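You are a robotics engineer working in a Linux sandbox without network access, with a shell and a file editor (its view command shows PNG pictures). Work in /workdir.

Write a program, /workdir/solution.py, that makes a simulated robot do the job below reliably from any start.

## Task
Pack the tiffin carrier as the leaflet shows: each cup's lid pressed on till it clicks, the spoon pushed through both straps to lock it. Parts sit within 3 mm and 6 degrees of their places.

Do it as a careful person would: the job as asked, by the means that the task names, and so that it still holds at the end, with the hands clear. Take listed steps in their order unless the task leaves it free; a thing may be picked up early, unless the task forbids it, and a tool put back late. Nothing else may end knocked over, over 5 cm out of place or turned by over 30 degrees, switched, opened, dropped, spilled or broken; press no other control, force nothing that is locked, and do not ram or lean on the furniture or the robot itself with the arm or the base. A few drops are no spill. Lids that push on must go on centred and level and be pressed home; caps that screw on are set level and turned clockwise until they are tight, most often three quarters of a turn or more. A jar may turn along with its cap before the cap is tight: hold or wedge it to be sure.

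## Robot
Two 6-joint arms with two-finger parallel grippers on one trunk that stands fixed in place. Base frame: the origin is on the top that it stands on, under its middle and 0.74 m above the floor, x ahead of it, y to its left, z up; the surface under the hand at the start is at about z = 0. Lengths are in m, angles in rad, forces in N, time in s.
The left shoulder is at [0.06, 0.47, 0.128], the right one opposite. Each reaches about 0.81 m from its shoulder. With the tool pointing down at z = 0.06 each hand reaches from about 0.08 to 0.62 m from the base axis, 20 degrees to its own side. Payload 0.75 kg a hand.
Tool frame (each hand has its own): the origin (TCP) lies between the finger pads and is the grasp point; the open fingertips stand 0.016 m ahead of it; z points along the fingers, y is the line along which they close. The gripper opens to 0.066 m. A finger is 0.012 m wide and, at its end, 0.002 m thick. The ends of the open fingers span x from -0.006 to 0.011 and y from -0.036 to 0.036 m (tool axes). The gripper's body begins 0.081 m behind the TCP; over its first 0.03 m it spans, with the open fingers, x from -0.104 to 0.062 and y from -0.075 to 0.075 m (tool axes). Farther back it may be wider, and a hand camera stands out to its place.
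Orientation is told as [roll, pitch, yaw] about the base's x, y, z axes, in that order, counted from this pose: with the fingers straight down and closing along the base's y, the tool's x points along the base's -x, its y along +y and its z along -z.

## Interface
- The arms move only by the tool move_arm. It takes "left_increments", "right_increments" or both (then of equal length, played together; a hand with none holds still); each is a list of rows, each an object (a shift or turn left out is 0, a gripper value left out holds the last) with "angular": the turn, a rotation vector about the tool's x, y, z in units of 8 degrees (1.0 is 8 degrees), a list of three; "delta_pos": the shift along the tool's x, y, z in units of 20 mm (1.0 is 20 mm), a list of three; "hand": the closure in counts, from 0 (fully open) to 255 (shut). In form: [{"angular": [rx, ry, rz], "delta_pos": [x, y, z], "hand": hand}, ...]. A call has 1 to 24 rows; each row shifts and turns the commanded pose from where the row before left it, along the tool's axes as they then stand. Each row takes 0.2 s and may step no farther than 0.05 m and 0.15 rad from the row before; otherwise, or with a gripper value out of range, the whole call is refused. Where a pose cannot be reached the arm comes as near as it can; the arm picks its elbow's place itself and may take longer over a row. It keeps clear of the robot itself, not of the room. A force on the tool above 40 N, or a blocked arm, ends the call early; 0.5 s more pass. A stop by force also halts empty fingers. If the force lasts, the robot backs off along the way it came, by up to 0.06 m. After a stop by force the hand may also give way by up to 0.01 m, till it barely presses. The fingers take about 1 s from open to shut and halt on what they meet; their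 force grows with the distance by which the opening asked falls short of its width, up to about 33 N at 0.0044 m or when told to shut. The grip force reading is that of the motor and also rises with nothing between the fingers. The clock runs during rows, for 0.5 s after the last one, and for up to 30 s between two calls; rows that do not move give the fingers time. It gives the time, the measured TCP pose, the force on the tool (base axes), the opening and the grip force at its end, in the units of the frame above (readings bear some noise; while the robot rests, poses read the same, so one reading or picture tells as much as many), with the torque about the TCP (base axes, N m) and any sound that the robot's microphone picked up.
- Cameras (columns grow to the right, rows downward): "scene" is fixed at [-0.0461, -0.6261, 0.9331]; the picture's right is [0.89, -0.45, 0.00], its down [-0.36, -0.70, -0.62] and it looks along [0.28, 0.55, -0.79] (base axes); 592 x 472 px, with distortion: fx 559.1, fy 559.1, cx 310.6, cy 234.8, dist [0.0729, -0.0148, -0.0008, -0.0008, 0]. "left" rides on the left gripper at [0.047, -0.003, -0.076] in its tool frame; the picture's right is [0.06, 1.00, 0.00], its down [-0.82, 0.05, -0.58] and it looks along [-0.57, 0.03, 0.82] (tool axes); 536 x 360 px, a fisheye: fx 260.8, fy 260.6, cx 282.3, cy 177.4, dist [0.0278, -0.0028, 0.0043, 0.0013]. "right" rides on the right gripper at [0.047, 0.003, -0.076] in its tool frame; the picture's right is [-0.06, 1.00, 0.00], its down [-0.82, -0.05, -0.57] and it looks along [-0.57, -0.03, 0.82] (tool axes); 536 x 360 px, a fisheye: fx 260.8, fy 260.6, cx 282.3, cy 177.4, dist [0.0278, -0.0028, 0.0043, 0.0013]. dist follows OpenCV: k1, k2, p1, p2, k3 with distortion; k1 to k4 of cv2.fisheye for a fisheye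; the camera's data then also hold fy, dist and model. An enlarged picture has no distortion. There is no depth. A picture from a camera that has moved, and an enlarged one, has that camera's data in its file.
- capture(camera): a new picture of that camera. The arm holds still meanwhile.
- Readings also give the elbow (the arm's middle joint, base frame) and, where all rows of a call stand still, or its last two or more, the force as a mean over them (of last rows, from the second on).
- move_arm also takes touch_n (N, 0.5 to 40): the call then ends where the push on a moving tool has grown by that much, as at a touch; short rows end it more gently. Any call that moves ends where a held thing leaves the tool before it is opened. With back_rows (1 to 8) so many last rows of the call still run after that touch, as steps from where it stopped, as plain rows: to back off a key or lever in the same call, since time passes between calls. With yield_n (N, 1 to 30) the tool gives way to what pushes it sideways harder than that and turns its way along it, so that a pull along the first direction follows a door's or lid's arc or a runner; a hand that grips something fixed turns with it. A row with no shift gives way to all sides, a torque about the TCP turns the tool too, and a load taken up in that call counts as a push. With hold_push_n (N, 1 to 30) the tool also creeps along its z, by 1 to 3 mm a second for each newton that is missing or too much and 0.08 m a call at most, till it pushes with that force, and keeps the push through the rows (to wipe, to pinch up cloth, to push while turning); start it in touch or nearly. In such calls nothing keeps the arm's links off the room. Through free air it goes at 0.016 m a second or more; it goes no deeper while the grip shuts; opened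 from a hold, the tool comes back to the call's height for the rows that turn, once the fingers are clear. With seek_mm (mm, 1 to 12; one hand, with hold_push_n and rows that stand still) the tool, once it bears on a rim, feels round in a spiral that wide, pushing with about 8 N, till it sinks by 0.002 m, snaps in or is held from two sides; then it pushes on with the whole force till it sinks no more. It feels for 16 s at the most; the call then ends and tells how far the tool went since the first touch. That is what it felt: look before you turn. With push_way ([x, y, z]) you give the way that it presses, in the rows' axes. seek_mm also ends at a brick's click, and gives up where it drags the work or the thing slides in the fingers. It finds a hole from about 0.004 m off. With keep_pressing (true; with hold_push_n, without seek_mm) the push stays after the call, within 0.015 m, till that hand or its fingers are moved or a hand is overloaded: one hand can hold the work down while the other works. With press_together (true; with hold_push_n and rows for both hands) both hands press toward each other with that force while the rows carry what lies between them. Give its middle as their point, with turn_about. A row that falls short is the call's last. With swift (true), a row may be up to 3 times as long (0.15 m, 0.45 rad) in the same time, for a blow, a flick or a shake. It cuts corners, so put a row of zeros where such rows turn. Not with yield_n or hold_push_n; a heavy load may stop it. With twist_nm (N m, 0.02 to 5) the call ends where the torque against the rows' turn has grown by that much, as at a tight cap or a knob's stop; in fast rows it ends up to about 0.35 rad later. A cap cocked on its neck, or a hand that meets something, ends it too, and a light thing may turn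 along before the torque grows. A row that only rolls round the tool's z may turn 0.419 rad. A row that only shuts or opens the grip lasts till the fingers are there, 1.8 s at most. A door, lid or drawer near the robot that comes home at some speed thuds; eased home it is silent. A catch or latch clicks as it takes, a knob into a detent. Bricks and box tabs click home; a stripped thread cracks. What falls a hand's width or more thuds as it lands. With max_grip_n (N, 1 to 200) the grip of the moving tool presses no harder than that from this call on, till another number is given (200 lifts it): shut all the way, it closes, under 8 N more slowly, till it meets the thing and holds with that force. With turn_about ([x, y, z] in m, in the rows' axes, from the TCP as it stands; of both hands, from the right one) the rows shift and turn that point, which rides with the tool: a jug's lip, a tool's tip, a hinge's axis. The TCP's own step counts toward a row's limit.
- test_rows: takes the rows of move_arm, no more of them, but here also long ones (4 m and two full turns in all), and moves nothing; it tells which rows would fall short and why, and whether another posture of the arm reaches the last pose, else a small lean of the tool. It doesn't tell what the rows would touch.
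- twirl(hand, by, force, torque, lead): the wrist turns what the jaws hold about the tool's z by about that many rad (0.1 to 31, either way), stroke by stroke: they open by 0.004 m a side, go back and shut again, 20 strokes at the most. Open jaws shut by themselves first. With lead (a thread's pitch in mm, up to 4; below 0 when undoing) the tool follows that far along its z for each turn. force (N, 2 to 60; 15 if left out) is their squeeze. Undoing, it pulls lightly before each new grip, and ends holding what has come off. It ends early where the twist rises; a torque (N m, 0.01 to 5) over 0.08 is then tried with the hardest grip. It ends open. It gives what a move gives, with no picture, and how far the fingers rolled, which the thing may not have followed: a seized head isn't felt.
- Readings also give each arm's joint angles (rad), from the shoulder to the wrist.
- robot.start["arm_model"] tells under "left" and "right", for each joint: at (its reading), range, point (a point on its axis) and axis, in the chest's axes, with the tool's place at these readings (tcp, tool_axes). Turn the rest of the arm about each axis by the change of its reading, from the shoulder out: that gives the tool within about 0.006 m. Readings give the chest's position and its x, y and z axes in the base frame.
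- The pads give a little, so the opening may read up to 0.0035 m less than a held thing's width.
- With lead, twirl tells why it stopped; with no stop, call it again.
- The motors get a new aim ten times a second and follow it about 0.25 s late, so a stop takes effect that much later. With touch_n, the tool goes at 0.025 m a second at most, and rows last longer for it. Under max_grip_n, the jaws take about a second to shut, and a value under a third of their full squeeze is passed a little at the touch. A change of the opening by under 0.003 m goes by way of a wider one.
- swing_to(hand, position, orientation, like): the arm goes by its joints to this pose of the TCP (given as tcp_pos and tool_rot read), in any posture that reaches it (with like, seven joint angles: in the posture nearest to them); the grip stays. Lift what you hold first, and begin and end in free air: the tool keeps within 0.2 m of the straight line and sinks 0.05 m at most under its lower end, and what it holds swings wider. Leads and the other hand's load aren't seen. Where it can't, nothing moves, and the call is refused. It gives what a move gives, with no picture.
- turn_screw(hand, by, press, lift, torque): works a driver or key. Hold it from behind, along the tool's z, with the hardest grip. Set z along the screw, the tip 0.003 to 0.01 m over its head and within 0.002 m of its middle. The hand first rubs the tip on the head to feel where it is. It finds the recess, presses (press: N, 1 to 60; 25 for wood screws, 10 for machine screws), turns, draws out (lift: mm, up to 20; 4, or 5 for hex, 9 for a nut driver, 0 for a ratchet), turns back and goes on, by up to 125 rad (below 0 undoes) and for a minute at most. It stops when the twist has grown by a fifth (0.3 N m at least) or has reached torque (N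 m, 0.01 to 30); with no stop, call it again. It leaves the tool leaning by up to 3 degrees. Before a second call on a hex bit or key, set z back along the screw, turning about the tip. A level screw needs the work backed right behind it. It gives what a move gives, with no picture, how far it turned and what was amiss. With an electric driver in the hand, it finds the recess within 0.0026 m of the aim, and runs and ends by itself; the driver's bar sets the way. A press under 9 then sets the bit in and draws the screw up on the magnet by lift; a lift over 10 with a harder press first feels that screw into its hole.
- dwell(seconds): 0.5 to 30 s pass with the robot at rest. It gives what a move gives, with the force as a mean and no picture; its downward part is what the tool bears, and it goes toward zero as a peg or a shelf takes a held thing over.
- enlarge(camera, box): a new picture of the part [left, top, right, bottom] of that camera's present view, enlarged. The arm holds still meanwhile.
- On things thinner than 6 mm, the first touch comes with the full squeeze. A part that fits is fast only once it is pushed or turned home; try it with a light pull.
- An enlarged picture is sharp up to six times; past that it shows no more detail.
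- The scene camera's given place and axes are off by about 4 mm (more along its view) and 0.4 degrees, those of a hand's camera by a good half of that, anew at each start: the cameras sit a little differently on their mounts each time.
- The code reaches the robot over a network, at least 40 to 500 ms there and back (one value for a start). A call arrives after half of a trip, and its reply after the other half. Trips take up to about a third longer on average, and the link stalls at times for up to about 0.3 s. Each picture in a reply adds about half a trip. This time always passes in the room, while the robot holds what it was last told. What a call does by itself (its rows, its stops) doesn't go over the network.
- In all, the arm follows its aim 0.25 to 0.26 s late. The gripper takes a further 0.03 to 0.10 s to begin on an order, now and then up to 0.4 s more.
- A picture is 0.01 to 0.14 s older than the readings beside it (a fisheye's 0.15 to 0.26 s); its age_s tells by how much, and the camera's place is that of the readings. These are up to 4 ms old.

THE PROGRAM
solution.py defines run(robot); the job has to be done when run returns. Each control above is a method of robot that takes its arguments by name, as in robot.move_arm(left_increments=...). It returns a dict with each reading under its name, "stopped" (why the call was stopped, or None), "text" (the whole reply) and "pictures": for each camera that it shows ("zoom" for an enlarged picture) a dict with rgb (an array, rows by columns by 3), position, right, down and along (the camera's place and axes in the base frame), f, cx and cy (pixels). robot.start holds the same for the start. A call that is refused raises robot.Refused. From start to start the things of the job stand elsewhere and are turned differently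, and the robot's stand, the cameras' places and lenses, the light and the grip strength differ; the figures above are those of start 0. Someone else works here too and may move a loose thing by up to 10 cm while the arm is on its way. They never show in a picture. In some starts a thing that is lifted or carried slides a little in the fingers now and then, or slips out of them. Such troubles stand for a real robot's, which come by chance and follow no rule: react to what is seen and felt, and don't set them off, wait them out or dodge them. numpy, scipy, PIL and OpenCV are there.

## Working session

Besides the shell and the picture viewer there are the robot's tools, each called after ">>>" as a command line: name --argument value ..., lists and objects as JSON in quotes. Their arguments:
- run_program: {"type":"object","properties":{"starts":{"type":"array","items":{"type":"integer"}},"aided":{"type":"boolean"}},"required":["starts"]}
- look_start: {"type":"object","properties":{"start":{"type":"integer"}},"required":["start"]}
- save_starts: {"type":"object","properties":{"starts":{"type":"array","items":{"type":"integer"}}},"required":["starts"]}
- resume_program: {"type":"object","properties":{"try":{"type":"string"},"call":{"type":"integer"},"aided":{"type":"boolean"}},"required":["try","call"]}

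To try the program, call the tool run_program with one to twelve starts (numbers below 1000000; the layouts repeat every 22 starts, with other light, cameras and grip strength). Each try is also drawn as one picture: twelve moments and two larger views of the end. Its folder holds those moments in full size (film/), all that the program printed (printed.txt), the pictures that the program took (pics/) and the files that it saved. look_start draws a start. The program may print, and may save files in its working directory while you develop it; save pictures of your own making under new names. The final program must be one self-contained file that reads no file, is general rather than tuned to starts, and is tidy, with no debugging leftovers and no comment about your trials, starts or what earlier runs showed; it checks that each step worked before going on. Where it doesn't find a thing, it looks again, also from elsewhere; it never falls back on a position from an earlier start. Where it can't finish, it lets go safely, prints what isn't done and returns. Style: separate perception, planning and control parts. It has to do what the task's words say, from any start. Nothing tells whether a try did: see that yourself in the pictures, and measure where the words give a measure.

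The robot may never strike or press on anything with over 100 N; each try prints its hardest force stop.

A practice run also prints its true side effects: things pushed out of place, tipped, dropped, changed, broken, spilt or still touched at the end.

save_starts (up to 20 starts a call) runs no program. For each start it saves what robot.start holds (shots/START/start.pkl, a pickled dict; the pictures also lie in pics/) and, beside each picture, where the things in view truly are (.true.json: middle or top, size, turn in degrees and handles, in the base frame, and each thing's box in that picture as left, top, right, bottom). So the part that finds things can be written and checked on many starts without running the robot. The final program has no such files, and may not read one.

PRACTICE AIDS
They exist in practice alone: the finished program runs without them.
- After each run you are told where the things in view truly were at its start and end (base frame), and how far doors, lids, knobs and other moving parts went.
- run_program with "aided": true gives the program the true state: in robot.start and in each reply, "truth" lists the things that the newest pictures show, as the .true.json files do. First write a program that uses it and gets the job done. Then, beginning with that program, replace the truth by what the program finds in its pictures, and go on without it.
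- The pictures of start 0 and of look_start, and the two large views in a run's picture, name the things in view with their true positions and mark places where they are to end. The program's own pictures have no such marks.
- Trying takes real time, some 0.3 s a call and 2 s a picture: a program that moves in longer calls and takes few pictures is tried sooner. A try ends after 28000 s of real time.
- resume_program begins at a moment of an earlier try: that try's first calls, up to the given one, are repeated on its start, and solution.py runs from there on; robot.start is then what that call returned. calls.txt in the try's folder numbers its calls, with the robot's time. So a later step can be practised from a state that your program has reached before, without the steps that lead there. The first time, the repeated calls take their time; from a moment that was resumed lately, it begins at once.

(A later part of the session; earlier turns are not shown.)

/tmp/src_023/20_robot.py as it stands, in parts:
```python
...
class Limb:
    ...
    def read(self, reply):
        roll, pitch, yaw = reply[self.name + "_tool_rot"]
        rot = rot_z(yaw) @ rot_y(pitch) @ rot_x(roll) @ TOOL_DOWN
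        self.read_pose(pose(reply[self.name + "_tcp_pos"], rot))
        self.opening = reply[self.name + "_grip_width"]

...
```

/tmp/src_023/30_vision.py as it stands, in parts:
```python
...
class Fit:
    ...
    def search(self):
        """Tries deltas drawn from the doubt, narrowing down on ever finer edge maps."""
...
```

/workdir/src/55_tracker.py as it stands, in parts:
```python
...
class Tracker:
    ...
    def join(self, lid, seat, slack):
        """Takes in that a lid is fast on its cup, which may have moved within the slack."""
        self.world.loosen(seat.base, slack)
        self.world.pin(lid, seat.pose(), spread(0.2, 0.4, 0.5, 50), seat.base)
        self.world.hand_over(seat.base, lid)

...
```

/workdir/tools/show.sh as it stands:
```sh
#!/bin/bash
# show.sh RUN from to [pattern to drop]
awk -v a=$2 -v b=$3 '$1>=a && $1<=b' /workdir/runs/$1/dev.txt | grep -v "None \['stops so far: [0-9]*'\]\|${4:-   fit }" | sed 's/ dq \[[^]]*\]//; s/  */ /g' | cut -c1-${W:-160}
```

>>> run_program --starts '[162,165,166,157,175,146,173,138,171,140,99,160]' --aided true

```text
start 162: the program ran to its end; ended at 1262 s after 966 calls; force stops 0; side effects: none; picture: runs/028_start162/film.png
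truly, at the start (base frame, m): tiffin frame middle [0.383, 0.27, 0.102], turned -53.0 degrees; rice tier middle [0.256, 0.53, 0.031], turned 52.0 degrees; empty tier middle [0.441, 0.478, 0.031], turned -97.0 degrees; pickle cup middle [0.162, 0.343, 0.016], turned -113.0 degrees; pickle cup middle [0.528, 0.171, 0.016], turned -102.0 degrees; pickle cup middle [0.361, 0.086, 0.016], turned -174.0 degrees; empty tier middle [0.545, 0.723, 0.031], turned 79.0 degrees; chutney cup middle [0.009, 0.109, 0.016], turned 2.0 degrees; chutney cup middle [0.11, 0.227, 0.016], turned 6.0 degrees; chutney cup middle [0.56, 0.269, 0.016], turned -72.0 degrees; tiffin cover middle [0.192, 0.768, 0.025], turned -17.0 degrees; locking spoon middle [0.5, -0.002, 0.013], turned -90.0 degrees; cup lid middle [0.327, -0.05, 0.01], turned -68.0 degrees; cup lid middle [0.414, -0.081, 0.01], turned -20.0 degrees; cup lid middle [0.567, 0.016, 0.01], turned -90.0 degrees; cup lid middle [0.231, -0.092, 0.01], turned 144.0 degrees
truly, at the end (base frame, m): tiffin frame middle [0.384, 0.269, 0.102], turned -54.0 degrees; rice tier middle [0.384, 0.269, 0.036], turned -54.0 degrees; empty tier middle [0.385, 0.268, 0.092], turned 126.0 degrees; empty tier middle [0.384, 0.269, 0.148], turned 126.0 degrees; tiffin cover middle [0.383, 0.27, 0.198], turned -54.0 degrees; locking spoon middle [0.367, 0.292, 0.182], turned 126.0 degrees; parts board middle [0.33, -0.875, 0.008], turned -90.0 degrees; outer burner cap middle [0.367, -0.875, 0.023], turned -90.0 degrees; priming dish middle [0.367, -0.787, 0.015], turned -90.0 degrees

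start 165: the program ran to its end; ended at 1331 s after 962 calls; force stops 0; side effects: none; picture: runs/028_start165/film.png
truly, at the start (base frame, m): tiffin frame middle [0.429, 0.28, 0.102], turned 20.0 degrees; rice tier middle [0.258, 0.454, 0.031], turned 177.0 degrees; empty tier middle [0.431, 0.513, 0.031], turned -99.0 degrees; pickle cup middle [0.263, 0.308, 0.016], turned -65.0 degrees; pickle cup middle [0.242, 0.159, 0.016], turned -145.0 degrees; pickle cup middle [0.692, 0.025, 0.016], turned -35.0 degrees; empty tier middle [0.508, 0.746, 0.031], turned -145.0 degrees; chutney cup middle [0.248, 0.058, 0.016], turned -91.0 degrees; chutney cup middle [0.181, 0.304, 0.016], turned 95.0 degrees; chutney cup middle [0.103, 0.031, 0.016], turned -153.0 degrees; tiffin cover middle [0.317, 0.72, 0.025], turned 81.0 degrees; locking spoon middle [0.505, 0.0, 0.013], turned -92.0 degrees; cup lid middle [0.237, -0.025, 0.01], turned 180.0 degrees; cup lid middle [0.169, -0.108, 0.01], turned -60.0 degrees; cup lid middle [0.357, 0.101, 0.01], turned 79.0 degrees; cup lid middle [0.365, 0.015, 0.01], turned -9.0 degrees
truly, at the end (base frame, m): tiffin frame middle [0.43, 0.28, 0.102], turned 19.0 degrees; rice tier middle [0.43, 0.279, 0.036], turned -161.0 degrees; empty tier middle [0.431, 0.28, 0.092], turned -160.0 degrees; empty tier middle [0.43, 0.279, 0.148], turned -160.0 degrees; tiffin cover middle [0.43, 0.28, 0.198], turned 19.0 degrees; locking spoon middle [0.403, 0.27, 0.182], turned -161.0 degrees; parts board middle [0.33, -0.875, 0.008], turned -90.0 degrees; outer burner cap middle [0.367, -0.875, 0.023], turned -90.0 degrees; tiffin leaflet middle [0.656, 0.297, 0.133], turned -87.0 degrees

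start 166: the program ran to its end; ended at 1147 s after 833 calls; force stops 0; side effects: none; picture: runs/028_start166/film.png
truly, at the start (base frame, m): tiffin frame middle [0.197, 0.304, 0.102], turned 10.0 degrees; rice tier middle [0.252, 0.537, 0.031], turned -86.0 degrees; empty tier middle [0.446, 0.546, 0.031], turned -88.0 degrees; pickle cup middle [0.24, 0.118, 0.016], turned -32.0 degrees; pickle cup middle [0.285, 0.014, 0.016], turned 52.0 degrees; pickle cup middle [0.502, 0.351, 0.016], turned 90.0 degrees; empty tier middle [0.544, 0.723, 0.031], turned 8.0 degrees; chutney cup middle [0.395, -0.002, 0.016], turned -98.0 degrees; chutney cup middle [0.417, 0.151, 0.016], turned 5.0 degrees; chutney cup middle [0.367, 0.386, 0.016], turned -91.0 degrees; tiffin cover middle [0.316, 0.795, 0.025], turned -111.0 degrees; locking spoon middle [0.513, 0.021, 0.013], turned -88.0 degrees; cup lid middle [0.088, 0.086, 0.01], turned -55.0 degrees; cup lid middle [0.464, 0.235, 0.01], turned 132.0 degrees; cup lid middle [0.337, 0.116, 0.01], turned 66.0 degrees; cup lid middle [0.194, 0.011, 0.01], turned -115.0 degrees
truly, at the end (base frame, m): tiffin frame middle [0.197, 0.305, 0.102], turned 10.0 degrees; rice tier middle [0.198, 0.305, 0.036], turned -169.0 degrees; empty tier middle [0.199, 0.305, 0.092], turned -169.0 degrees; empty tier middle [0.197, 0.304, 0.148], turned 10.0 degrees; tiffin cover middle [0.197, 0.304, 0.198], turned -170.0 degrees; locking spoon middle [0.169, 0.299, 0.182], turned -170.0 degrees; parts board middle [0.33, -0.825, 0.008], turned -90.0 degrees; outer burner cap middle [0.367, -0.825, 0.023], turned -90.0 degrees; priming dish middle [0.367, -0.737, 0.015], turned -90.0 degrees
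pickle cup: the arm stopped in row 9 (left hand): the held thing left the tool; the commanded pose is now the measured one
pickle cup: it has slipped out of the fingers
lid: it is not where it was

start 157: the program ran to its end; ended at 1126 s after 871 calls; force stops 0; side effects: none; picture: runs/028_start157/film.png
truly, at the start (base frame, m): tiffin frame middle [0.346, 0.289, 0.102], turned 69.0 degrees; rice tier middle [0.268, 0.53, 0.031], turned -72.0 degrees; empty tier middle [0.465, 0.478, 0.031], turned 8.0 degrees; pickle cup middle [0.178, 0.176, 0.016], turned 20.0 degrees; pickle cup middle [0.268, 0.15, 0.016], turned -91.0 degrees; pickle cup middle [0.491, 0.307, 0.016], turned -55.0 degrees; empty tier middle [0.549, 0.724, 0.031], turned 51.0 degrees; chutney cup middle [0.173, 0.274, 0.016], turned -29.0 degrees; chutney cup middle [0.294, 0.035, 0.016], turned 75.0 degrees; chutney cup middle [0.417, 0.134, 0.016], turned 115.0 degrees; tiffin cover middle [0.28, 0.727, 0.025], turned -156.0 degrees; locking spoon middle [0.541, 0.074, 0.013], turned -95.0 degrees; cup lid middle [0.243, -0.079, 0.01], turned 1.0 degrees; cup lid middle [0.447, 0.044, 0.01], turned 69.0 degrees; cup lid middle [0.465, -0.074, 0.01], turned -99.0 degrees; cup lid middle [0.07, 0.11, 0.01], turned -105.0 degrees
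truly, at the end (base frame, m): tiffin frame middle [0.346, 0.289, 0.102], turned 69.0 degrees; rice tier middle [0.346, 0.289, 0.036], turned 69.0 degrees; empty tier middle [0.345, 0.288, 0.092], turned -111.0 degrees; empty tier middle [0.347, 0.288, 0.148], turned -110.0 degrees; tiffin cover middle [0.345, 0.288, 0.198], turned -111.0 degrees; locking spoon middle [0.355, 0.316, 0.182], turned 70.0 degrees; parts board middle [0.33, -0.875, 0.008], turned -90.0 degrees; outer burner cap middle [0.367, -0.875, 0.023], turned -90.0 degrees; priming dish middle [0.367, -0.787, 0.015], turned -90.0 degrees

start 175: the program ran to its end; ended at 1075 s after 815 calls; force stops 0; side effects: none; picture: runs/028_start175/film.png
truly, at the start (base frame, m): tiffin frame middle [0.18, 0.315, 0.102], turned -177.0 degrees; rice tier middle [0.327, 0.548, 0.031], turned -108.0 degrees; empty tier middle [0.501, 0.441, 0.031], turned 94.0 degrees; pickle cup middle [0.341, 0.362, 0.016], turned 162.0 degrees; pickle cup middle [0.41, 0.107, 0.016], turned -135.0 degrees; pickle cup middle [0.33, 0.231, 0.016], turned -167.0 degrees; empty tier middle [0.569, 0.705, 0.031], turned 119.0 degrees; chutney cup middle [0.418, 0.017, 0.016], turned -3.0 degrees; chutney cup middle [0.212, 0.136, 0.016], turned 177.0 degrees; chutney cup middle [0.424, 0.258, 0.016], turned -145.0 degrees; tiffin cover middle [0.365, 0.779, 0.025], turned 28.0 degrees; locking spoon middle [0.5, 0.048, 0.013], turned -90.0 degrees; cup lid middle [0.119, 0.057, 0.01], turned -178.0 degrees; cup lid middle [0.286, 0.044, 0.01], turned -125.0 degrees; cup lid middle [0.547, 0.232, 0.01], turned 157.0 degrees; cup lid middle [0.415, -0.079, 0.01], turned -160.0 degrees
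truly, at the end (base frame, m): tiffin frame middle [0.18, 0.315, 0.102], turned -177.0 degrees; rice tier middle [0.182, 0.315, 0.036], turned -178.0 degrees; empty tier middle [0.181, 0.315, 0.092], turned -177.0 degrees; empty tier middle [0.181, 0.316, 0.148], turned -177.0 degrees; tiffin cover middle [0.181, 0.315, 0.198], turned 2.0 degrees; locking spoon middle [0.152, 0.313, 0.182], turned -178.0 degrees; parts board middle [0.33, -0.825, 0.008], turned -90.0 degrees; outer burner cap middle [0.367, -0.825, 0.023], turned -90.0 degrees

start 146: the program ran to its end; ended at 1586 s after 1156 calls; force stops 0; side effects: none; picture: runs/028_start146/film.png
truly, at the start (base frame, m): tiffin frame middle [0.374, 0.233, 0.102], turned -93.0 degrees; rice tier middle [0.177, 0.313, 0.031], turned 172.0 degrees; empty tier middle [0.412, 0.424, 0.031], turned -87.0 degrees; pickle cup middle [0.153, -0.002, 0.016], turned -128.0 degrees; pickle cup middle [0.41, 0.108, 0.016], turned -163.0 degrees; pickle cup middle [0.09, 0.151, 0.016], turned 51.0 degrees; empty tier middle [0.491, 0.688, 0.031], turned 29.0 degrees; chutney cup middle [0.239, 0.201, 0.016], turned 127.0 degrees; chutney cup middle [0.317, -0.003, 0.016], turned -91.0 degrees; chutney cup middle [0.278, 0.102, 0.016], turned 136.0 degrees; tiffin cover middle [0.204, 0.638, 0.025], turned 102.0 degrees; locking spoon middle [0.572, -0.052, 0.013], turned -57.0 degrees; cup lid middle [0.245, -0.084, 0.01], turned -90.0 degrees; cup lid middle [0.053, -0.09, 0.01], turned 15.0 degrees; cup lid middle [0.435, -0.024, 0.01], turned -26.0 degrees; cup lid middle [0.149, -0.154, 0.01], turned -60.0 degrees
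truly, at the end (base frame, m): tiffin frame middle [0.373, 0.23, 0.102], turned -92.0 degrees; rice tier middle [0.373, 0.23, 0.036], turned 88.0 degrees; empty tier middle [0.373, 0.229, 0.092], turned -93.0 degrees; empty tier middle [0.373, 0.229, 0.148], turned -92.0 degrees; tiffin cover middle [0.373, 0.23, 0.198], turned 88.0 degrees; locking spoon middle [0.375, 0.258, 0.182], turned 88.0 degrees; parts board middle [0.33, -0.925, 0.008], turned -90.0 degrees; outer burner cap middle [0.367, -0.925, 0.023], turned -90.0 degrees; priming dish middle [0.367, -0.837, 0.015], turned -90.0 degrees; tiffin leaflet middle [0.673, 0.349, 0.133], turned -92.0 degrees
rice tier: the fingers missed it
rice tier: its lugs are elsewhere than they seemed
rice tier: it is not where it was
lid: it did not click
empty tier: it has slipped out of the fingers
empty tier: the arm stopped in row 1 (left hand): the held thing left the tool; the commanded pose is now the measured one
empty tier: its lugs are elsewhere than they seemed
empty tier: its lugs are elsewhere than they seemed
empty tier: its lugs are elsewhere than they seemed
spoon: it does not go in
spoon: it does not go in

start 173: the program ran to its end; ended at 1626 s after 1149 calls; force stops 0; side effects: none; picture: runs/028_start173/film.png
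truly, at the start (base frame, m): tiffin frame middle [0.368, 0.138, 0.102], turned 63.0 degrees; rice tier middle [0.171, 0.267, 0.031], turned 5.0 degrees; empty tier middle [0.39, 0.397, 0.031], turned -5.0 degrees; pickle cup middle [0.186, 0.037, 0.016], turned 167.0 degrees; pickle cup middle [0.521, 0.062, 0.016], turned -160.0 degrees; pickle cup middle [0.175, 0.129, 0.016], turned 45.0 degrees; empty tier middle [0.514, 0.605, 0.031], turned -57.0 degrees; chutney cup middle [0.249, -0.096, 0.016], turned -90.0 degrees; chutney cup middle [0.145, -0.072, 0.016], turned -11.0 degrees; chutney cup middle [0.442, -0.031, 0.016], turned 141.0 degrees; tiffin cover middle [0.283, 0.572, 0.025], turned -18.0 degrees; locking spoon middle [0.613, -0.112, 0.013], turned -62.0 degrees; cup lid middle [0.348, -0.11, 0.01], turned 64.0 degrees; cup lid middle [0.431, -0.132, 0.01], turned 87.0 degrees; cup lid middle [0.199, -0.191, 0.01], turned 143.0 degrees; cup lid middle [0.08, -0.205, 0.01], turned -90.0 degrees
truly, at the end (base frame, m): tiffin frame middle [0.368, 0.138, 0.102], turned 63.0 degrees; rice tier middle [0.369, 0.139, 0.036], turned -117.0 degrees; empty tier middle [0.368, 0.138, 0.092], turned -116.0 degrees; empty tier middle [0.367, 0.137, 0.148], turned -117.0 degrees; tiffin cover middle [0.368, 0.138, 0.198], turned 63.0 degrees; locking spoon middle [0.613, -0.112, 0.013], turned -62.0 degrees; cooker tank middle [0.37, -0.74, 0.057], turned -90.0 degrees; priming dish middle [0.367, -0.937, 0.015], turned -90.0 degrees; parts board middle [0.33, -1.025, 0.008], turned -90.0 degrees; cooker leg middle [0.221, -0.526, 0.106], turned -94.0 degrees; pump plunger middle [0.218, -0.575, 0.046], turned -89.0 degrees; outer burner cap middle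 [0.367, -1.025, 0.023], turned -90.0 degrees
chutney cup: it does not go in
chutney cup: it does not go in
chutney cup: it does not go in
Not finished: no arm can bring the spoon to its place. Not packed: spoon.

start 138: the program ran to its end; ended at 1489 s after 931 calls; force stops 0; side effects: none; picture: runs/028_start138/film.png
truly, at the start (base frame, m): tiffin frame middle [0.186, 0.154, 0.102], turned 79.0 degrees; rice tier middle [0.187, 0.343, 0.031], turned 1.0 degrees; empty tier middle [0.369, 0.312, 0.031], turned 79.0 degrees; pickle cup middle [0.25, 0.02, 0.016], turned -88.0 degrees; pickle cup middle [0.437, 0.167, 0.016], turned 75.0 degrees; pickle cup middle [0.309, -0.143, 0.016], turned -69.0 degrees; empty tier middle [0.471, 0.537, 0.031], turned 171.0 degrees; chutney cup middle [0.221, -0.113, 0.016], turned 54.0 degrees; chutney cup middle [0.5, 0.063, 0.016], turned -49.0 degrees; chutney cup middle [0.454, -0.034, 0.016], turned 91.0 degrees; tiffin cover middle [0.253, 0.604, 0.025], turned 162.0 degrees; locking spoon middle [0.517, -0.154, 0.013], turned -92.0 degrees; cup lid middle [0.091, -0.138, 0.01], turned 76.0 degrees; cup lid middle [0.717, -0.162, 0.01], turned -72.0 degrees; cup lid middle [0.369, 0.069, 0.01], turned 34.0 degrees; cup lid middle [0.175, -0.213, 0.01], turned -67.0 degrees
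truly, at the end (base frame, m): tiffin frame middle [0.186, 0.153, 0.102], turned 78.0 degrees; rice tier middle [0.187, 0.153, 0.036], turned -101.0 degrees; empty tier middle [0.187, 0.153, 0.092], turned 79.0 degrees; empty tier middle [0.187, 0.152, 0.148], turned 79.0 degrees; tiffin cover middle [0.186, 0.153, 0.198], turned -102.0 degrees; locking spoon middle [0.193, 0.181, 0.182], turned 78.0 degrees; cooker tank middle [0.37, -0.74, 0.057], turned -90.0 degrees; priming dish middle [0.367, -0.937, 0.015], turned -90.0 degrees; parts board middle [0.33, -1.025, 0.008], turned -90.0 degrees; cooker leg middle [0.22, -0.526, 0.106], turned -101.0 degrees; pump plunger middle [0.215, -0.574, 0.046], turned -90.0 degrees; outer burner cap middle [0.367, -1.025, 0.023], turned -90.0 degrees
chutney cup: it is not where it was

start 171: the program ran to its end; ended at 2079 s after 1192 calls; force stops 0; side effects: none; picture: runs/028_start171/film.png
truly, at the start (base frame, m): tiffin frame middle [0.389, 0.076, 0.102], turned -86.0 degrees; rice tier middle [0.161, 0.136, 0.031], turned -86.0 degrees; empty tier middle [0.44, 0.247, 0.031], turned -178.0 degrees; pickle cup middle [0.139, -0.083, 0.016], turned -164.0 degrees; pickle cup middle [0.123, -0.217, 0.016], turned -56.0 degrees; pickle cup middle [0.437, -0.061, 0.016], turned -97.0 degrees; empty tier middle [0.43, 0.453, 0.031], turned -143.0 degrees; chutney cup middle [0.201, 0.004, 0.016], turned 154.0 degrees; chutney cup middle [0.228, -0.113, 0.016], turned -130.0 degrees; chutney cup middle [0.588, -0.24, 0.016], turned 167.0 degrees; tiffin cover middle [0.148, 0.324, 0.025], turned 2.0 degrees; locking spoon middle [0.491, -0.267, 0.013], turned -89.0 degrees; cup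 lid middle [0.325, -0.106, 0.01], turned -15.0 degrees; cup lid middle [0.276, -0.211, 0.01], turned -67.0 degrees; cup lid middle [0.404, -0.207, 0.01], turned 29.0 degrees; cup lid middle [0.126, -0.347, 0.01], turned 40.0 degrees
truly, at the end (base frame, m): tiffin frame middle [0.39, 0.079, 0.102], turned -86.0 degrees; rice tier middle [0.391, 0.079, 0.036], turned -86.0 degrees; empty tier middle [0.391, 0.079, 0.092], turned -86.0 degrees; empty tier middle [0.39, 0.08, 0.148], turned 94.0 degrees; tiffin cover middle [0.39, 0.079, 0.198], turned -85.0 degrees; locking spoon middle [0.388, 0.107, 0.182], turned 95.0 degrees; cooker leg middle [0.215, -0.622, 0.106], turned -90.0 degrees; pump plunger middle [0.215, -0.674, 0.046], turned -90.0 degrees; cooker leg middle [0.215, -0.57, 0.106], turned -90.0 degrees; cooker tank middle [0.37, -0.84, 0.057], turned -90.0 degrees; cooker leg middle [0.219, -0.522, 0.106], turned -97.0 degrees; rod holder middle [0.215, -0.57, 0.02], turned -90.0 degrees
pickle cup: the arm stopped in row 9 (left hand): the held thing left the tool; the commanded pose is now the measured one
pickle cup: it has slipped out of the fingers

start 140: the program ran to its end; ended at 1329 s after 1054 calls; force stops 0; side effects: none; picture: runs/028_start140/film.png
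truly, at the start (base frame, m): tiffin frame middle [0.383, 0.27, 0.102], turned -53.0 degrees; rice tier middle [0.256, 0.53, 0.031], turned 52.0 degrees; empty tier middle [0.441, 0.478, 0.031], turned -97.0 degrees; pickle cup middle [0.162, 0.343, 0.016], turned -113.0 degrees; pickle cup middle [0.528, 0.171, 0.016], turned -102.0 degrees; pickle cup middle [0.361, 0.086, 0.016], turned -174.0 degrees; empty tier middle [0.545, 0.723, 0.031], turned 79.0 degrees; chutney cup middle [0.009, 0.109, 0.016], turned 2.0 degrees; chutney cup middle [0.11, 0.227, 0.016], turned 6.0 degrees; chutney cup middle [0.56, 0.269, 0.016], turned -72.0 degrees; tiffin cover middle [0.192, 0.768, 0.025], turned -17.0 degrees; locking spoon middle [0.5, -0.002, 0.013], turned -90.0 degrees; cup lid middle [0.327, -0.05, 0.01], turned -68.0 degrees; cup lid middle [0.414, -0.081, 0.01], turned -20.0 degrees; cup lid middle [0.567, 0.016, 0.01], turned -90.0 degrees; cup lid middle [0.231, -0.092, 0.01], turned 144.0 degrees
truly, at the end (base frame, m): tiffin frame middle [0.377, 0.271, 0.102], turned -54.0 degrees; rice tier middle [0.377, 0.271, 0.036], turned -54.0 degrees; empty tier middle [0.377, 0.271, 0.092], turned 126.0 degrees; empty tier middle [0.378, 0.271, 0.148], turned 126.0 degrees; tiffin cover middle [0.377, 0.271, 0.198], turned -54.0 degrees; locking spoon middle [0.36, 0.295, 0.182], turned 127.0 degrees; parts board middle [0.33, -0.875, 0.008], turned -90.0 degrees; outer burner cap middle [0.367, -0.875, 0.023], turned -90.0 degrees; priming dish middle [0.367, -0.787, 0.015], turned -90.0 degrees
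empty tier: it is not where it was
spoon: the arm stopped in row 8 (left hand): the held thing left the tool; the commanded pose is now the measured one
spoon: it has slipped out of the fingers
spoon: the arm stopped in row 8 (left hand): the held thing left the tool; the commanded pose is now the measured one
spoon: it has slipped out of the fingers

start 99: the program ran to its end; ended at 1547 s after 1132 calls; force stops 0; side effects: none; picture: runs/028_start99/film.png
truly, at the start (base frame, m): tiffin frame middle [0.429, 0.28, 0.102], turned 20.0 degrees; rice tier middle [0.258, 0.454, 0.031], turned 177.0 degrees; empty tier middle [0.431, 0.513, 0.031], turned -99.0 degrees; pickle cup middle [0.263, 0.308, 0.016], turned -65.0 degrees; pickle cup middle [0.242, 0.159, 0.016], turned -145.0 degrees; pickle cup middle [0.692, 0.025, 0.016], turned -35.0 degrees; empty tier middle [0.508, 0.746, 0.031], turned -145.0 degrees; chutney cup middle [0.248, 0.058, 0.016], turned -91.0 degrees; chutney cup middle [0.181, 0.304, 0.016], turned 95.0 degrees; chutney cup middle [0.103, 0.031, 0.016], turned -153.0 degrees; tiffin cover middle [0.317, 0.72, 0.025], turned 81.0 degrees; locking spoon middle [0.505, 0.0, 0.013], turned -92.0 degrees; cup lid middle [0.237, -0.025, 0.01], turned 180.0 degrees; cup lid middle [0.169, -0.108, 0.01], turned -60.0 degrees; cup lid middle [0.357, 0.101, 0.01], turned 79.0 degrees; cup lid middle [0.365, 0.015, 0.01], turned -9.0 degrees
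truly, at the end (base frame, m): tiffin frame middle [0.425, 0.278, 0.102], turned 26.0 degrees; rice tier middle [0.424, 0.278, 0.036], turned -154.0 degrees; empty tier middle [0.425, 0.278, 0.092], turned 26.0 degrees; empty tier middle [0.425, 0.278, 0.148], turned 26.0 degrees; tiffin cover middle [0.424, 0.279, 0.198], turned 26.0 degrees; locking spoon middle [0.399, 0.266, 0.182], turned -154.0 degrees; parts board middle [0.33, -0.875, 0.008], turned -90.0 degrees; outer burner cap middle [0.367, -0.875, 0.023], turned -90.0 degrees; priming dish middle [0.367, -0.787, 0.015], turned -90.0 degrees; tiffin leaflet middle [0.656, 0.297, 0.133], turned -87.0 degrees
empty tier: it has turned in the fingers
empty tier: it cannot be put there as it sits in the hand
empty tier: it cannot be put there as it sits in the hand
spoon: there is no free way for the arm
spoon: there is no free way for the arm
spoon: there is no free way for the arm

start 160: the program ran to its end; ended at 1348 s after 1036 calls; force stops 0; side effects: none; picture: runs/028_start160/film.png
truly, at the start (base frame, m): tiffin frame middle [0.186, 0.154, 0.102], turned 79.0 degrees; rice tier middle [0.187, 0.343, 0.031], turned 1.0 degrees; empty tier middle [0.369, 0.312, 0.031], turned 79.0 degrees; pickle cup middle [0.25, 0.02, 0.016], turned -88.0 degrees; pickle cup middle [0.437, 0.167, 0.016], turned 75.0 degrees; pickle cup middle [0.309, -0.143, 0.016], turned -69.0 degrees; empty tier middle [0.471, 0.537, 0.031], turned 171.0 degrees; chutney cup middle [0.221, -0.113, 0.016], turned 54.0 degrees; chutney cup middle [0.5, 0.063, 0.016], turned -49.0 degrees; chutney cup middle [0.454, -0.034, 0.016], turned 91.0 degrees; tiffin cover middle [0.253, 0.604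, 0.025], turned 162.0 degrees; locking spoon middle [0.517, -0.154, 0.013], turned -92.0 degrees; cup lid middle [0.091, -0.138, 0.01], turned 76.0 degrees; cup lid middle [0.717, -0.162, 0.01], turned -72.0 degrees; cup lid middle [0.369, 0.069, 0.01], turned 34.0 degrees; cup lid middle [0.175, -0.213, 0.01], turned -67.0 degrees
truly, at the end (base frame, m): tiffin frame middle [0.186, 0.151, 0.102], turned 79.0 degrees; rice tier middle [0.186, 0.151, 0.036], turned -101.0 degrees; empty tier middle [0.186, 0.15, 0.092], turned 78.0 degrees; empty tier middle [0.186, 0.151, 0.148], turned 78.0 degrees; tiffin cover middle [0.186, 0.152, 0.198], turned -101.0 degrees; locking spoon middle [0.192, 0.18, 0.182], turned 79.0 degrees; cooker tank middle [0.37, -0.74, 0.057], turned -90.0 degrees; priming dish middle [0.367, -0.937, 0.015], turned -90.0 degrees; parts board middle [0.33, -1.025, 0.008], turned -90.0 degrees; outer burner cap middle [0.367, -1.025, 0.023], turned -90.0 degrees
rice tier: it is not where it was
rice tier: its lugs are elsewhere than they seemed
```

```bash
cd /workdir; export W=170; grep -n 'plan\|SETBACK' runs/028_start140/dev.txt | grep -i 'spoon\|SETBACK' | cut -c1-150; grep 'plan\|SETBACK' runs/028_start146/dev.txt | grep -i 'tier\|spoon\|SETBACK' | cut -c1-130;  grep 'plan\|SETBACK\|stroke' runs/028_start99/dev.txt | grep -i 'tier\|spoon\|SETBACK\|stroke' | cut -c1-130; grep 'plan\|SETBACK' runs/028_start173/dev.txt | grep -i 'chut\|SETBACK' | cut -c1-130
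```

```text
96: 99   130 ** SETBACK it is not where it was
1069:724   872 == plan spoon at [509.  -0.] by right cost 14.8/3.0 w 32 lean -15 RELAY [260.  -0.] cpu 8
1109:767   959 == plan spoon at [259.   0.] by left cost 7.0/3.9 w 32 lean -27 RELAY [508. -83.] cpu 4
1124:784   996 ** SETBACK the arm stopped in row 8 (left hand): the held thing left the tool; the commanded pose is now the measured one
1126:785   997 ** SETBACK it has slipped out of the fingers
1127:786   997 == plan spoon at [255.  -5.] by left cost 7.5/3.9 w 32 lean -28 RELAY [508. -83.] cpu 5
1346:977  1234 == plan spoon at [139.   1.] by left cost 1.8/0.0 w 13 lean 1 cpu 0
1364:995  1262 ** SETBACK the arm stopped in row 8 (left hand): the held thing left the tool; the commanded pose is now the measured one
1366:996  1263 ** SETBACK it has slipped out of the fingers
1367:997  1263 == plan spoon at [142.   4.] by left cost 1.1/0.0 w 13 lean -0 cpu 0
111   140 == plan rice tier at [173. 306.] by left cost 0.3/0.0 w 3 lean 0 cpu 0
126   172 ** SETBACK the fingers missed it
126   172 == plan rice tier at [170. 308.] by left cost 0.3/0.0 w 3 lean 0 cpu 0
133   179 ** SETBACK its lugs are elsewhere than they seemed
133   179 == plan rice tier at [171. 314.] by left cost 0.4/0.0 w 3 lean -0 cpu 0
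138   186 ** SETBACK it is not where it was
140   186 == plan rice tier at [254. 352.] by left cost 0.4/0.0 w 3 lean 0 cpu 0
192   252 == plan empty tier at [408. 415.] by left cost 0.4/0.0 w 3 lean 0 cpu 0
481   656 ** SETBACK it did not click
509   687 == plan empty tier at [490. 678.] by left cost 1.0/0.0 w 3 lean -0 cpu 0
524   713 ** SETBACK it has slipped out of the fingers
525   713 == plan empty tier at [494. 674.] by left cost 0.1/0.0 w 3 lean -0 cpu 0
526   716 ** SETBACK the arm stopped in row 1 (left hand): the held thing left the tool; the commanded pose is now the measured on
526   716 == plan empty tier at [494. 674.] by left cost 0.1/0.0 w 3 lean -0 cpu 0
532   725 ** SETBACK its lugs are elsewhere than they seemed
532   725 == plan empty tier at [494. 673.] by left cost 1.0/0.0 w 3 lean -0 cpu 0
551   757 ** SETBACK its lugs are elsewhere than they seemed
556   762 ** SETBACK its lugs are elsewhere than they seemed
920  1269 == plan spoon at [565. -62.] by right cost 26.9/13.7 w 13 lean -1 RELAY [220.  -0.] cpu 2
959  1336 == plan spoon at [220.  -1.] by left cost 1.6/0.0 w 13 lean 1 cpu 0
1027  1431 ** SETBACK it does not go in
1101  1514 ** SETBACK it does not go in
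 21    35 == plan rice tier at [253. 467.] by left cost 0.4/0.0 w 3 lean -0 cpu 0
102   126 == plan rice tier at [423. 293.] by left cost 2.4/0.0 w 3 lean 1 cpu 0
130   169 == plan rice tier at [421. 291.] by left cost 2.4/0.0 w 3 lean 1 cpu 0
149   192 == plan empty tier at [425. 525.] by left cost 0.4/0.0 w 3 lean -0 cpu 0
196   255 ** SETBACK it has turned in the fingers
202   265 ** SETBACK it cannot be put there as it sits in the hand
204   266 ** SETBACK it cannot be put there as it sits in the hand
227   297 == plan empty tier at [ 99. 161.] by left cost 0.4/0.0 w 3 lean 0 cpu 0
361   465 == stroke [688.6  36.8] [ 626.  -176.2] yaw 137 cpu 2
361   465 == plan spoon at [502.  11.] by right cost 27.9/9.0 w 13 lean 0 RELAY [140. 160.] cpu 12
398   536 == plan spoon at [140. 161.] by left cost 10.4/5.0 w 32 lean -44 RELAY [ 581. -108.] cpu 5
421   590 ** SETBACK there is no free way for the arm
424   594 ** SETBACK there is no free way for the arm
427   600 ** SETBACK there is no free way for the arm
450   637 == plan spoon at [138. 159.] by left cost 9.6/5.0 w 32 lean -44 RELAY [ 581. -108.] cpu 4
730  1029 == plan empty tier at [501. 759.] by left cost 0.9/0.0 w 3 lean -0 cpu 0
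1066  1468 == plan spoon at [139. 159.] by left cost 2.0/0.0 w 13 lean 1 cpu 0
530   790 == plan chutney cup at [437. -28.] by left cost 5.7/1.6 w 3 lean -24 cpu 1
609   883 ** SETBACK it does not go in
677   951 ** SETBACK it does not go in
746  1021 ** SETBACK it does not go in
773  1059 == plan chutney cup at [139.  40.] by left cost 0.0/0.0 w 3 lean -0 cpu 0
811  1111 == plan chutney cup at [245. -94.] by left cost 1.3/0.8 w 3 lean -12 cpu 0
850  1164 == plan chutney cup at [141. -71.] by left cost 2.2/0.8 w 3 lean -12 cpu 1
```

```bash
cd /workdir; export W=160; bash tools/show.sh 028_start146 111 141 'fit\|see [^r]'; echo; bash tools/show.sh 028_start146 509 562 'fit\|see [^e]'
```

```text
111 140 == plan rice tier at [173. 306.] by left cost 0.3/0.0 w 3 lean 0 cpu 0
113 152 mv r [ 60 -880 310] miss [-0.4 -0.1 0.1] F [0.0, -0.1, -2.1]
116 159 mv l [118 251 131] miss [ 0.8 0.1 -0.7] F [-0.8, -0.8, -3.1]
117 161 grip 66.0 -> 65.9 0.0
118 161 see rice tier True n 189 q l88/l89 sur 2 [-0.1 -0.1 0. ] [ 0. -0. -0.] err [-4. -7.2 0. ] yaw -0.6 tilt 0.0/0
119 161 see rice tier True n 171 q s88/s97 sur 6 [0.1 0.1 0. ] [-0. 0. 0.] err [-3.9 -7.1 0. ] yaw -0.6 tilt 0.0/0
120 165 mv l [166 244 88] miss [-0.5 0.8 -1. ] F [-0.9, 4.0, -4.7]
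121 165 see rice tier False n 218 q l8/l13/l19 sur 16 [0. 0. 0.] [0. 0. 0.] err far
122 165 see rice tier True n 103 q s41/s51 sur 128 [-2.6 2.5 -0. ] [-0. -0. 1.3] err far
123 168 mv l [165 245 65] miss [-0.5 -0.5 -0.3] F [0.5, -1.3, -0.7]
124 169 mv l [165 246 63] miss [-0.2 0.3 1. ] F [2.3, -3.0, 1.5]
125 170 grip 0.0 -> 0.0 19.8
126 172 grip 18.0 -> 18.1 0.1
126 172 ** SETBACK the fingers missed it
126 172 == plan rice tier at [170. 308.] by left cost 0.3/0.0 w 3 lean 0 cpu 0
127 174 mv l [166 245 113] miss [ 0.2 -0.7 0.2] F [-0.7, -1.5, -2.4]
129 177 mv l [116 252 131] miss [-0.2 -0.3 -0.6] F [0.3, -2.4, -0.9]
130 179 grip 66.0 -> 65.7 0.0
131 179 see rice tier False n 189 q l3/l9/l10 sur 8 [0. 0. 0.] [0. 0. 0.] err far
132 179 see rice tier True n 172 q s46/s45 sur 5 [0.3 5.4 0. ] [-0. -0. 3.3] err far
133 179 see rice tier False n 180 q s41/s42 sur 0 [0. 0. 0.] [0. 0. 0.] err far
133 179 ** SETBACK its lugs are elsewhere than they seemed
133 179 == plan rice tier at [171. 314.] by left cost 0.4/0.0 w 3 lean -0 cpu 0
135 185 mv l [ 92 307 151] miss [-1. -0.1 0.6] F [-1.6, -2.6, -2.6]
136 186 grip 66.0 -> 65.7 0.0
137 186 see rice tier False n 183 q l3/l6/l13 sur 7 [0. 0. 0.] [0. 0. 0.] err far
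138 186 see rice tier False n 186 q s34/s31 sur 0 [0. 0. 0.] [0. 0. 0.] err far
138 186 ** SETBACK it is not where it was
140 186 == plan rice tier at [254. 352.] by left cost 0.4/0.0 w 3 lean 0 cpu 0

509 687 see empty tier True n 592 354 q l69/l69/s88/s89 sur 0 0 [ 0. -0. 0.] [-0. 0. 0.] err [-4.8 -8.9 0.8] yaw -0.6 tilt 0.2/0
509 687 AT lid True [-0. 2. -1.2] [-0.2 0.7 -0. ] 
509 687 == plan empty tier at [490. 678.] by left cost 1.0/0.0 w 3 lean -0 cpu 0
510 690 mv l [386 251 217] miss [-0.8 1.2 1.3] F [0.3, 1.0, -0.3]
512 696 mv l [480 599 250] miss [ 1.9 -1.7 0.4] F [3.0, -0.5, -1.7]
514 700 mv l [479 601 126] miss [0.7 1.2 1.4] F [8.6, 2.6, 2.4]
515 701 grip 66.0 -> 65.9 0.1
516 701 see empty tier True n 191 q l87/l88 sur 2 [-0. 0.1 -0. ] [0. 0. 0.] err [ -1.4 -10.2 -0. ] yaw -0.4 tilt 0.0/0
518 705 mv l [521 625 83] miss [-0.9 1. 0.7] F [-10.0, -3.4, -3.7]
519 705 see empty tier True n 220 q l86/l87 sur 4 [ 0.1 0.1 -0. ] [-0. -0. -0.] err [ -1.3 -10.1 -0. ] yaw -0.4 tilt 0.0/0
520 707 mv l [523 625 58] miss [0.3 0.4 0.2] F [-3.1, -0.9, -2.8]
521 709 mv l [522 625 57] miss [-0.4 0.6 1.7] F [-6.8, -1.4, -2.5]
522 710 mv l [522 625 56] miss [-0.2 0.6 0.8] F [-0.9, -0.4, -0.4]
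523 711 grip 0.0 -> 3.0 24.9
524 713 mv l [523 625 84] miss [ 0.8 0.1 -1.7] F [14.1, 6.1, 2.2]
524 713 ** SETBACK it has slipped out of the fingers
525 713 == plan empty tier at [494. 674.] by left cost 0.1/0.0 w 3 lean -0 cpu 0
526 716 !! move_arm stopped in row 1 (left hand): the held thing left the tool; the commanded pose is now the measured one ['stopped in row 1 (left hand): the h
526 716 ** SETBACK the arm stopped in row 1 (left hand): the held thing left the tool; the commanded pose is now the measured one
526 716 == plan empty tier at [494. 674.] by left cost 0.1/0.0 w 3 lean -0 cpu 0
527 718 mv l [525 626 125] miss [ 2.5 1.4 10.6] F [10.4, 3.7, 2.8]
529 723 mv l [416 686 122] miss [-0.7 0.3 -3.1] F [3.9, 2.9, -1.8]
530 725 grip 66.0 -> 65.9 0.0
531 725 see empty tier True n 192 q l72/l72 sur 3 [-0.3 -0.1 -0. ] [-0. -0. 1.7] err [ -1.1 -10.4 -0. ] yaw -89.4 tilt 0.0/0
532 725 see empty tier True n 350 q s81/s81 sur 1 [ 0. -0.3 -0. ] [ 0. -0. -0.1] err [ -1.1 -10.7 -0. ] yaw -89.5 tilt 0.0/0
532 725 ** SETBACK its lugs are elsewhere than they seemed
532 725 == plan empty tier at [494. 673.] by left cost 1.0/0.0 w 3 lean -0 cpu 0
534 732 mv l [422 707 125] miss [-1. -0. 0.4] F [1.4, 1.7, 2.0]
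535 733 grip 66.0 -> 65.9 0.0
536 733 see empty tier True n 188 q l87/l87 sur 1 [ 0.1 0.5 -0. ] [-0. -0. 0.8] err [ -1. -10.3 -0. ] yaw -0.7 tilt 0.0/0
537 733 see empty tier True n 524 q s93/s93 sur 1 [-0.1 -0.4 -0. ] [ 0. -0. 0.1] err [ -1.1 -10.7 -0. ] yaw -0.6 tilt 0.0/0
538 736 mv l [467 730 82] miss [ 0.5 -0.2 0.2] F [-3.7, -3.1, -2.4]
539 736 see empty tier True n 187 q l85/l82 sur 2 [-0. 0.1 -0. ] [-0. -0. 0.] err [ -1.1 -10.6 -0. ] yaw -0.6 tilt 0.0/0
540 739 mv l [467 729 57] miss [-0.2 -0.8 -1. ] F [-2.5, -1.6, -3.5]
541 740 mv l [467 730 57] miss [ 0.1 -0.5 2. ] F [0.4, -0.9, -0.1]
542 742 mv l [467 730 56] miss [ 0.5 -0.2 1.5] F [2.0, 1.0, -0.4]
543 743 mv l [467 730 55] miss [ 0.1 -0.4 -0.3] F [1.5, 1.3, -0.3]
544 744 grip 0.0 -> 3.0 25.0
545 746 mv l [466 729 81] miss [-0.6 -0.7 -3.6] F [-8.4, -6.3, -6.4]
546 746 see empty tier True n 129 q l90 sur 0 [ 6.4 2.2 -2.7] [ 2. -5.4 0.8] err [ 2.7 -9.1 -2.1] yaw 1.4 tilt 5.5/1
547 748 mv l [466 729 88] miss [-0.1 0.1 -3.7] F [7.6, 4.4, -2.9]
550 757 mv l [402 222 311] miss [-0.2 1. 0.7] F [9.7, -9.7, 7.9]
551 757 see empty tier True n 307 q s81/s82 sur 8 [-0. 2.2 -0. ] [ 0.2 0.1 -1.8] err [ -5.3 -10.8 -1.3] yaw -1.0 tilt 0.1/6
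551 757 ** SETBACK its lugs are elsewhere than they seemed
552 759 grip 0.0 -> 3.0 25.8
553 759 see empty tier True n 122 q l79/l92 sur 59 [2.1 4.9 0.4] [ 4.8 -2. 0.5] err [-4.7 -8.3 -0.8] yaw -22.4 tilt 5.2/6
555 762 mv l [404 242 307] miss [ 1.8 -1.4 -2.8] F [15.4, -9.4, 9.7]
556 762 see empty tier True n 378 q s84/s85 sur 3 [0.3 0.9 0.1] [0.4 0.3 0.6] err [-4.1 -8.2 -0.2] yaw -21.5 tilt 0.7/1
556 762 ** SETBACK its lugs are elsewhere than they seemed
557 764 grip 0.0 -> 3.0 24.9
558 764 see empty tier True n 151 q l79/l84 sur 2 [0.1 0. 0.2] [-0. -0.2 -0.4] err [-4.4 -8.1 -0.1] yaw 0.1 tilt 0.6/1
560 768 mv l [404 220 279] miss [ 0.3 -0. -1.3] F [0.4, -0.5, -2.7]
561 768 see empty tier True n 349 q s91/s90 sur 0 [0.2 0.2 0.1] [ 0. -0. -0.4] err [-3.8 -8.4 -0.6] yaw -0.5 tilt 0.1/1
```

```bash
cd /workdir; export W=150; python3 - <<'EOF'
import re,glob
for f in sorted(glob.glob('/workdir/runs/02[3-8]*/dev.txt')):
    L=open(f).read().split('\n')
    for a,b in zip(L,L[1:]):
        m=re.search(r'see (.*) False n \d+ q ([lr]\S+)',a)
        if m and re.search(r'see %s True n \d+ q s'%m[1],b): print(f[14:-8],a.split()[0],m[1],m[2],' '.join(b.split('True')[1].split()[:6]),b.split('err')[-1][:24])
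EOF
bash tools/show.sh 028_start173 540 612 'fit\|see [^c]\|mv' | head -70
```

```text
028_start146 121 rice tier l8/l13/l19 n 103 q s41/s51 sur 128  far
028_start146 131 rice tier l3/l9/l10 n 172 q s46/s45 sur 5  far
543 814 grip 0.0 -> 3.1 30.0
545 818 see chutney cup True n 134 q l97/l97 sur 0 [-0.4 -0.3 -0.2] [-0. 0.3 0.1] err [-5. 3. 0.1] tilt 0.2/0
549 825 see chutney cup True n 140 q l98/l98 sur 0 [-0. -0.2 0. ] [-0.1 -0. 0. ] err [-5.9 1.8 0. ] tilt 0.1/0
549 825 AT chutney cup True [ -0.3 0.4 114.8] [-0. 0.1 -0. ] 
552 829 see chutney cup True n 141 q l98/l98 sur 0 [ 0. -0.1 -0. ] [-0.1 -0. 0.1] err [-5.5 1.8 0.3] tilt 0.1/0
552 829 AT chutney cup True [-1.4 -0.1 68.5] [-0. 0.2 -0. ] 
555 832 see chutney cup True n 137 q l88/l88 sur 0 [-0.1 -0. 0. ] [-0. 0. 0.1] err [-5.6 1.2 0.3] tilt 0.4/0
555 832 AT chutney cup True [ 0.1 0.8 34.8] [ 0.2 -0.3 -0. ] 
558 835 see chutney cup True n 109 q l99/l99 sur 0 [ 0.1 -0. -0.1] [-0.1 -0. -0.2] err [-5.8 0.5 -0.5] tilt 0.5/0
558 835 AT chutney cup True [-0.2 -0.4 18.6] [ 0.2 -0.2 -0. ] 
561 838 see chutney cup True n 62 q l85 sur 1 [ 0. -0.1 -0. ] [-0.1 0. -0.3] err [-5.4 1.1 0.5] tilt 0.3/0
561 838 AT chutney cup True [-0.5 -1. 7.5] [-0.3 0.2 -0. ] 
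564 841 AT chutney cup False [-0.2 0.4 -0.1] [ 0. -0.1 -0. ] 
567 844 see chutney cup True n 60 q l91 sur 0 [-0.1 -0. 0. ] [-0. 0. -0.1] err [-6.1 0.5 -0.1] tilt 0.3/0
567 844 AT chutney cup True [-1.5 -0.7 7.8] [-0.2 0.4 -0. ] 
571 847 AT chutney cup False [ 0.6 0.2 -0. ] [-0. -0.2 0. ] 
574 850 see chutney cup True n 67 q l91 sur 0 [-0.1 -0. 0. ] [-0. 0.1 -0.1] err [-5.4 0.5 -0.4] tilt 0.0/0
574 850 AT chutney cup True [-1.2 -1.1 8.6] [0. 0.1 0. ] 
578 854 AT chutney cup False [ 0.4 -0.3 0.5] [ 0. -0.2 -0. ] 
581 857 see chutney cup True n 57 q l89 sur 0 [-0.1 -0.1 -0. ] [-0.1 0.1 -0.1] err [-6. 0.4 0.3] tilt 0.3/0
581 857 AT chutney cup True [0.4 0.1 7.3] [-0.3 0.2 -0. ] 
584 859 AT chutney cup False [ 0.2 0.1 -0.1] [ 0.1 -0.1 -0. ] 
587 862 see chutney cup True n 62 q l82 sur 0 [-0.1 -0.1 -0. ] [-0.1 0.1 -0.1] err [-5.4 1. -0. ] tilt 0.2/0
587 862 AT chutney cup True [-0.6 -0.8 6.9] [0.2 0. 0. ] 
590 864 AT chutney cup False [ 0.2 -0.4 1.2] [-0. -0. 0.] 
593 867 see chutney cup True n 62 q l91 sur 0 [-0.1 -0.1 -0. ] [-0.1 0.1 -0.1] err [-6.1 0.5 0.1] tilt 0.2/0
593 867 AT chutney cup True [-0.1 -0.8 7. ] [0. 0. 0.] 
596 870 AT chutney cup False [-0. -0.1 0.4] [-0.1 -0. 0. ] 
599 873 see chutney cup True n 57 q l92 sur 0 [-0.1 -0. -0. ] [-0.1 0.1 -0.1] err [-5.8 0.4 -0.1] tilt 0.2/1
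599 873 AT chutney cup True [-0.3 -0.4 6.8] [ 0.1 -0. -0. ] 
602 875 AT chutney cup False [ 0.2 -0.1 0.1] [ 0. -0.1 -0. ] 
605 878 see chutney cup True n 62 q l83 sur 0 [ 0. -0. -0.] [-0.1 -0. -0.2] err [-6.4 0.5 0.2] tilt 0.2/1
605 878 AT chutney cup True [-0.3 -0.7 7.1] [-0.2 0.1 -0. ] 
608 881 AT chutney cup False [ 0.4 -0. 0.1] [ 0.2 -0.3 -0. ] 
609 883 ** SETBACK it does not go in
```

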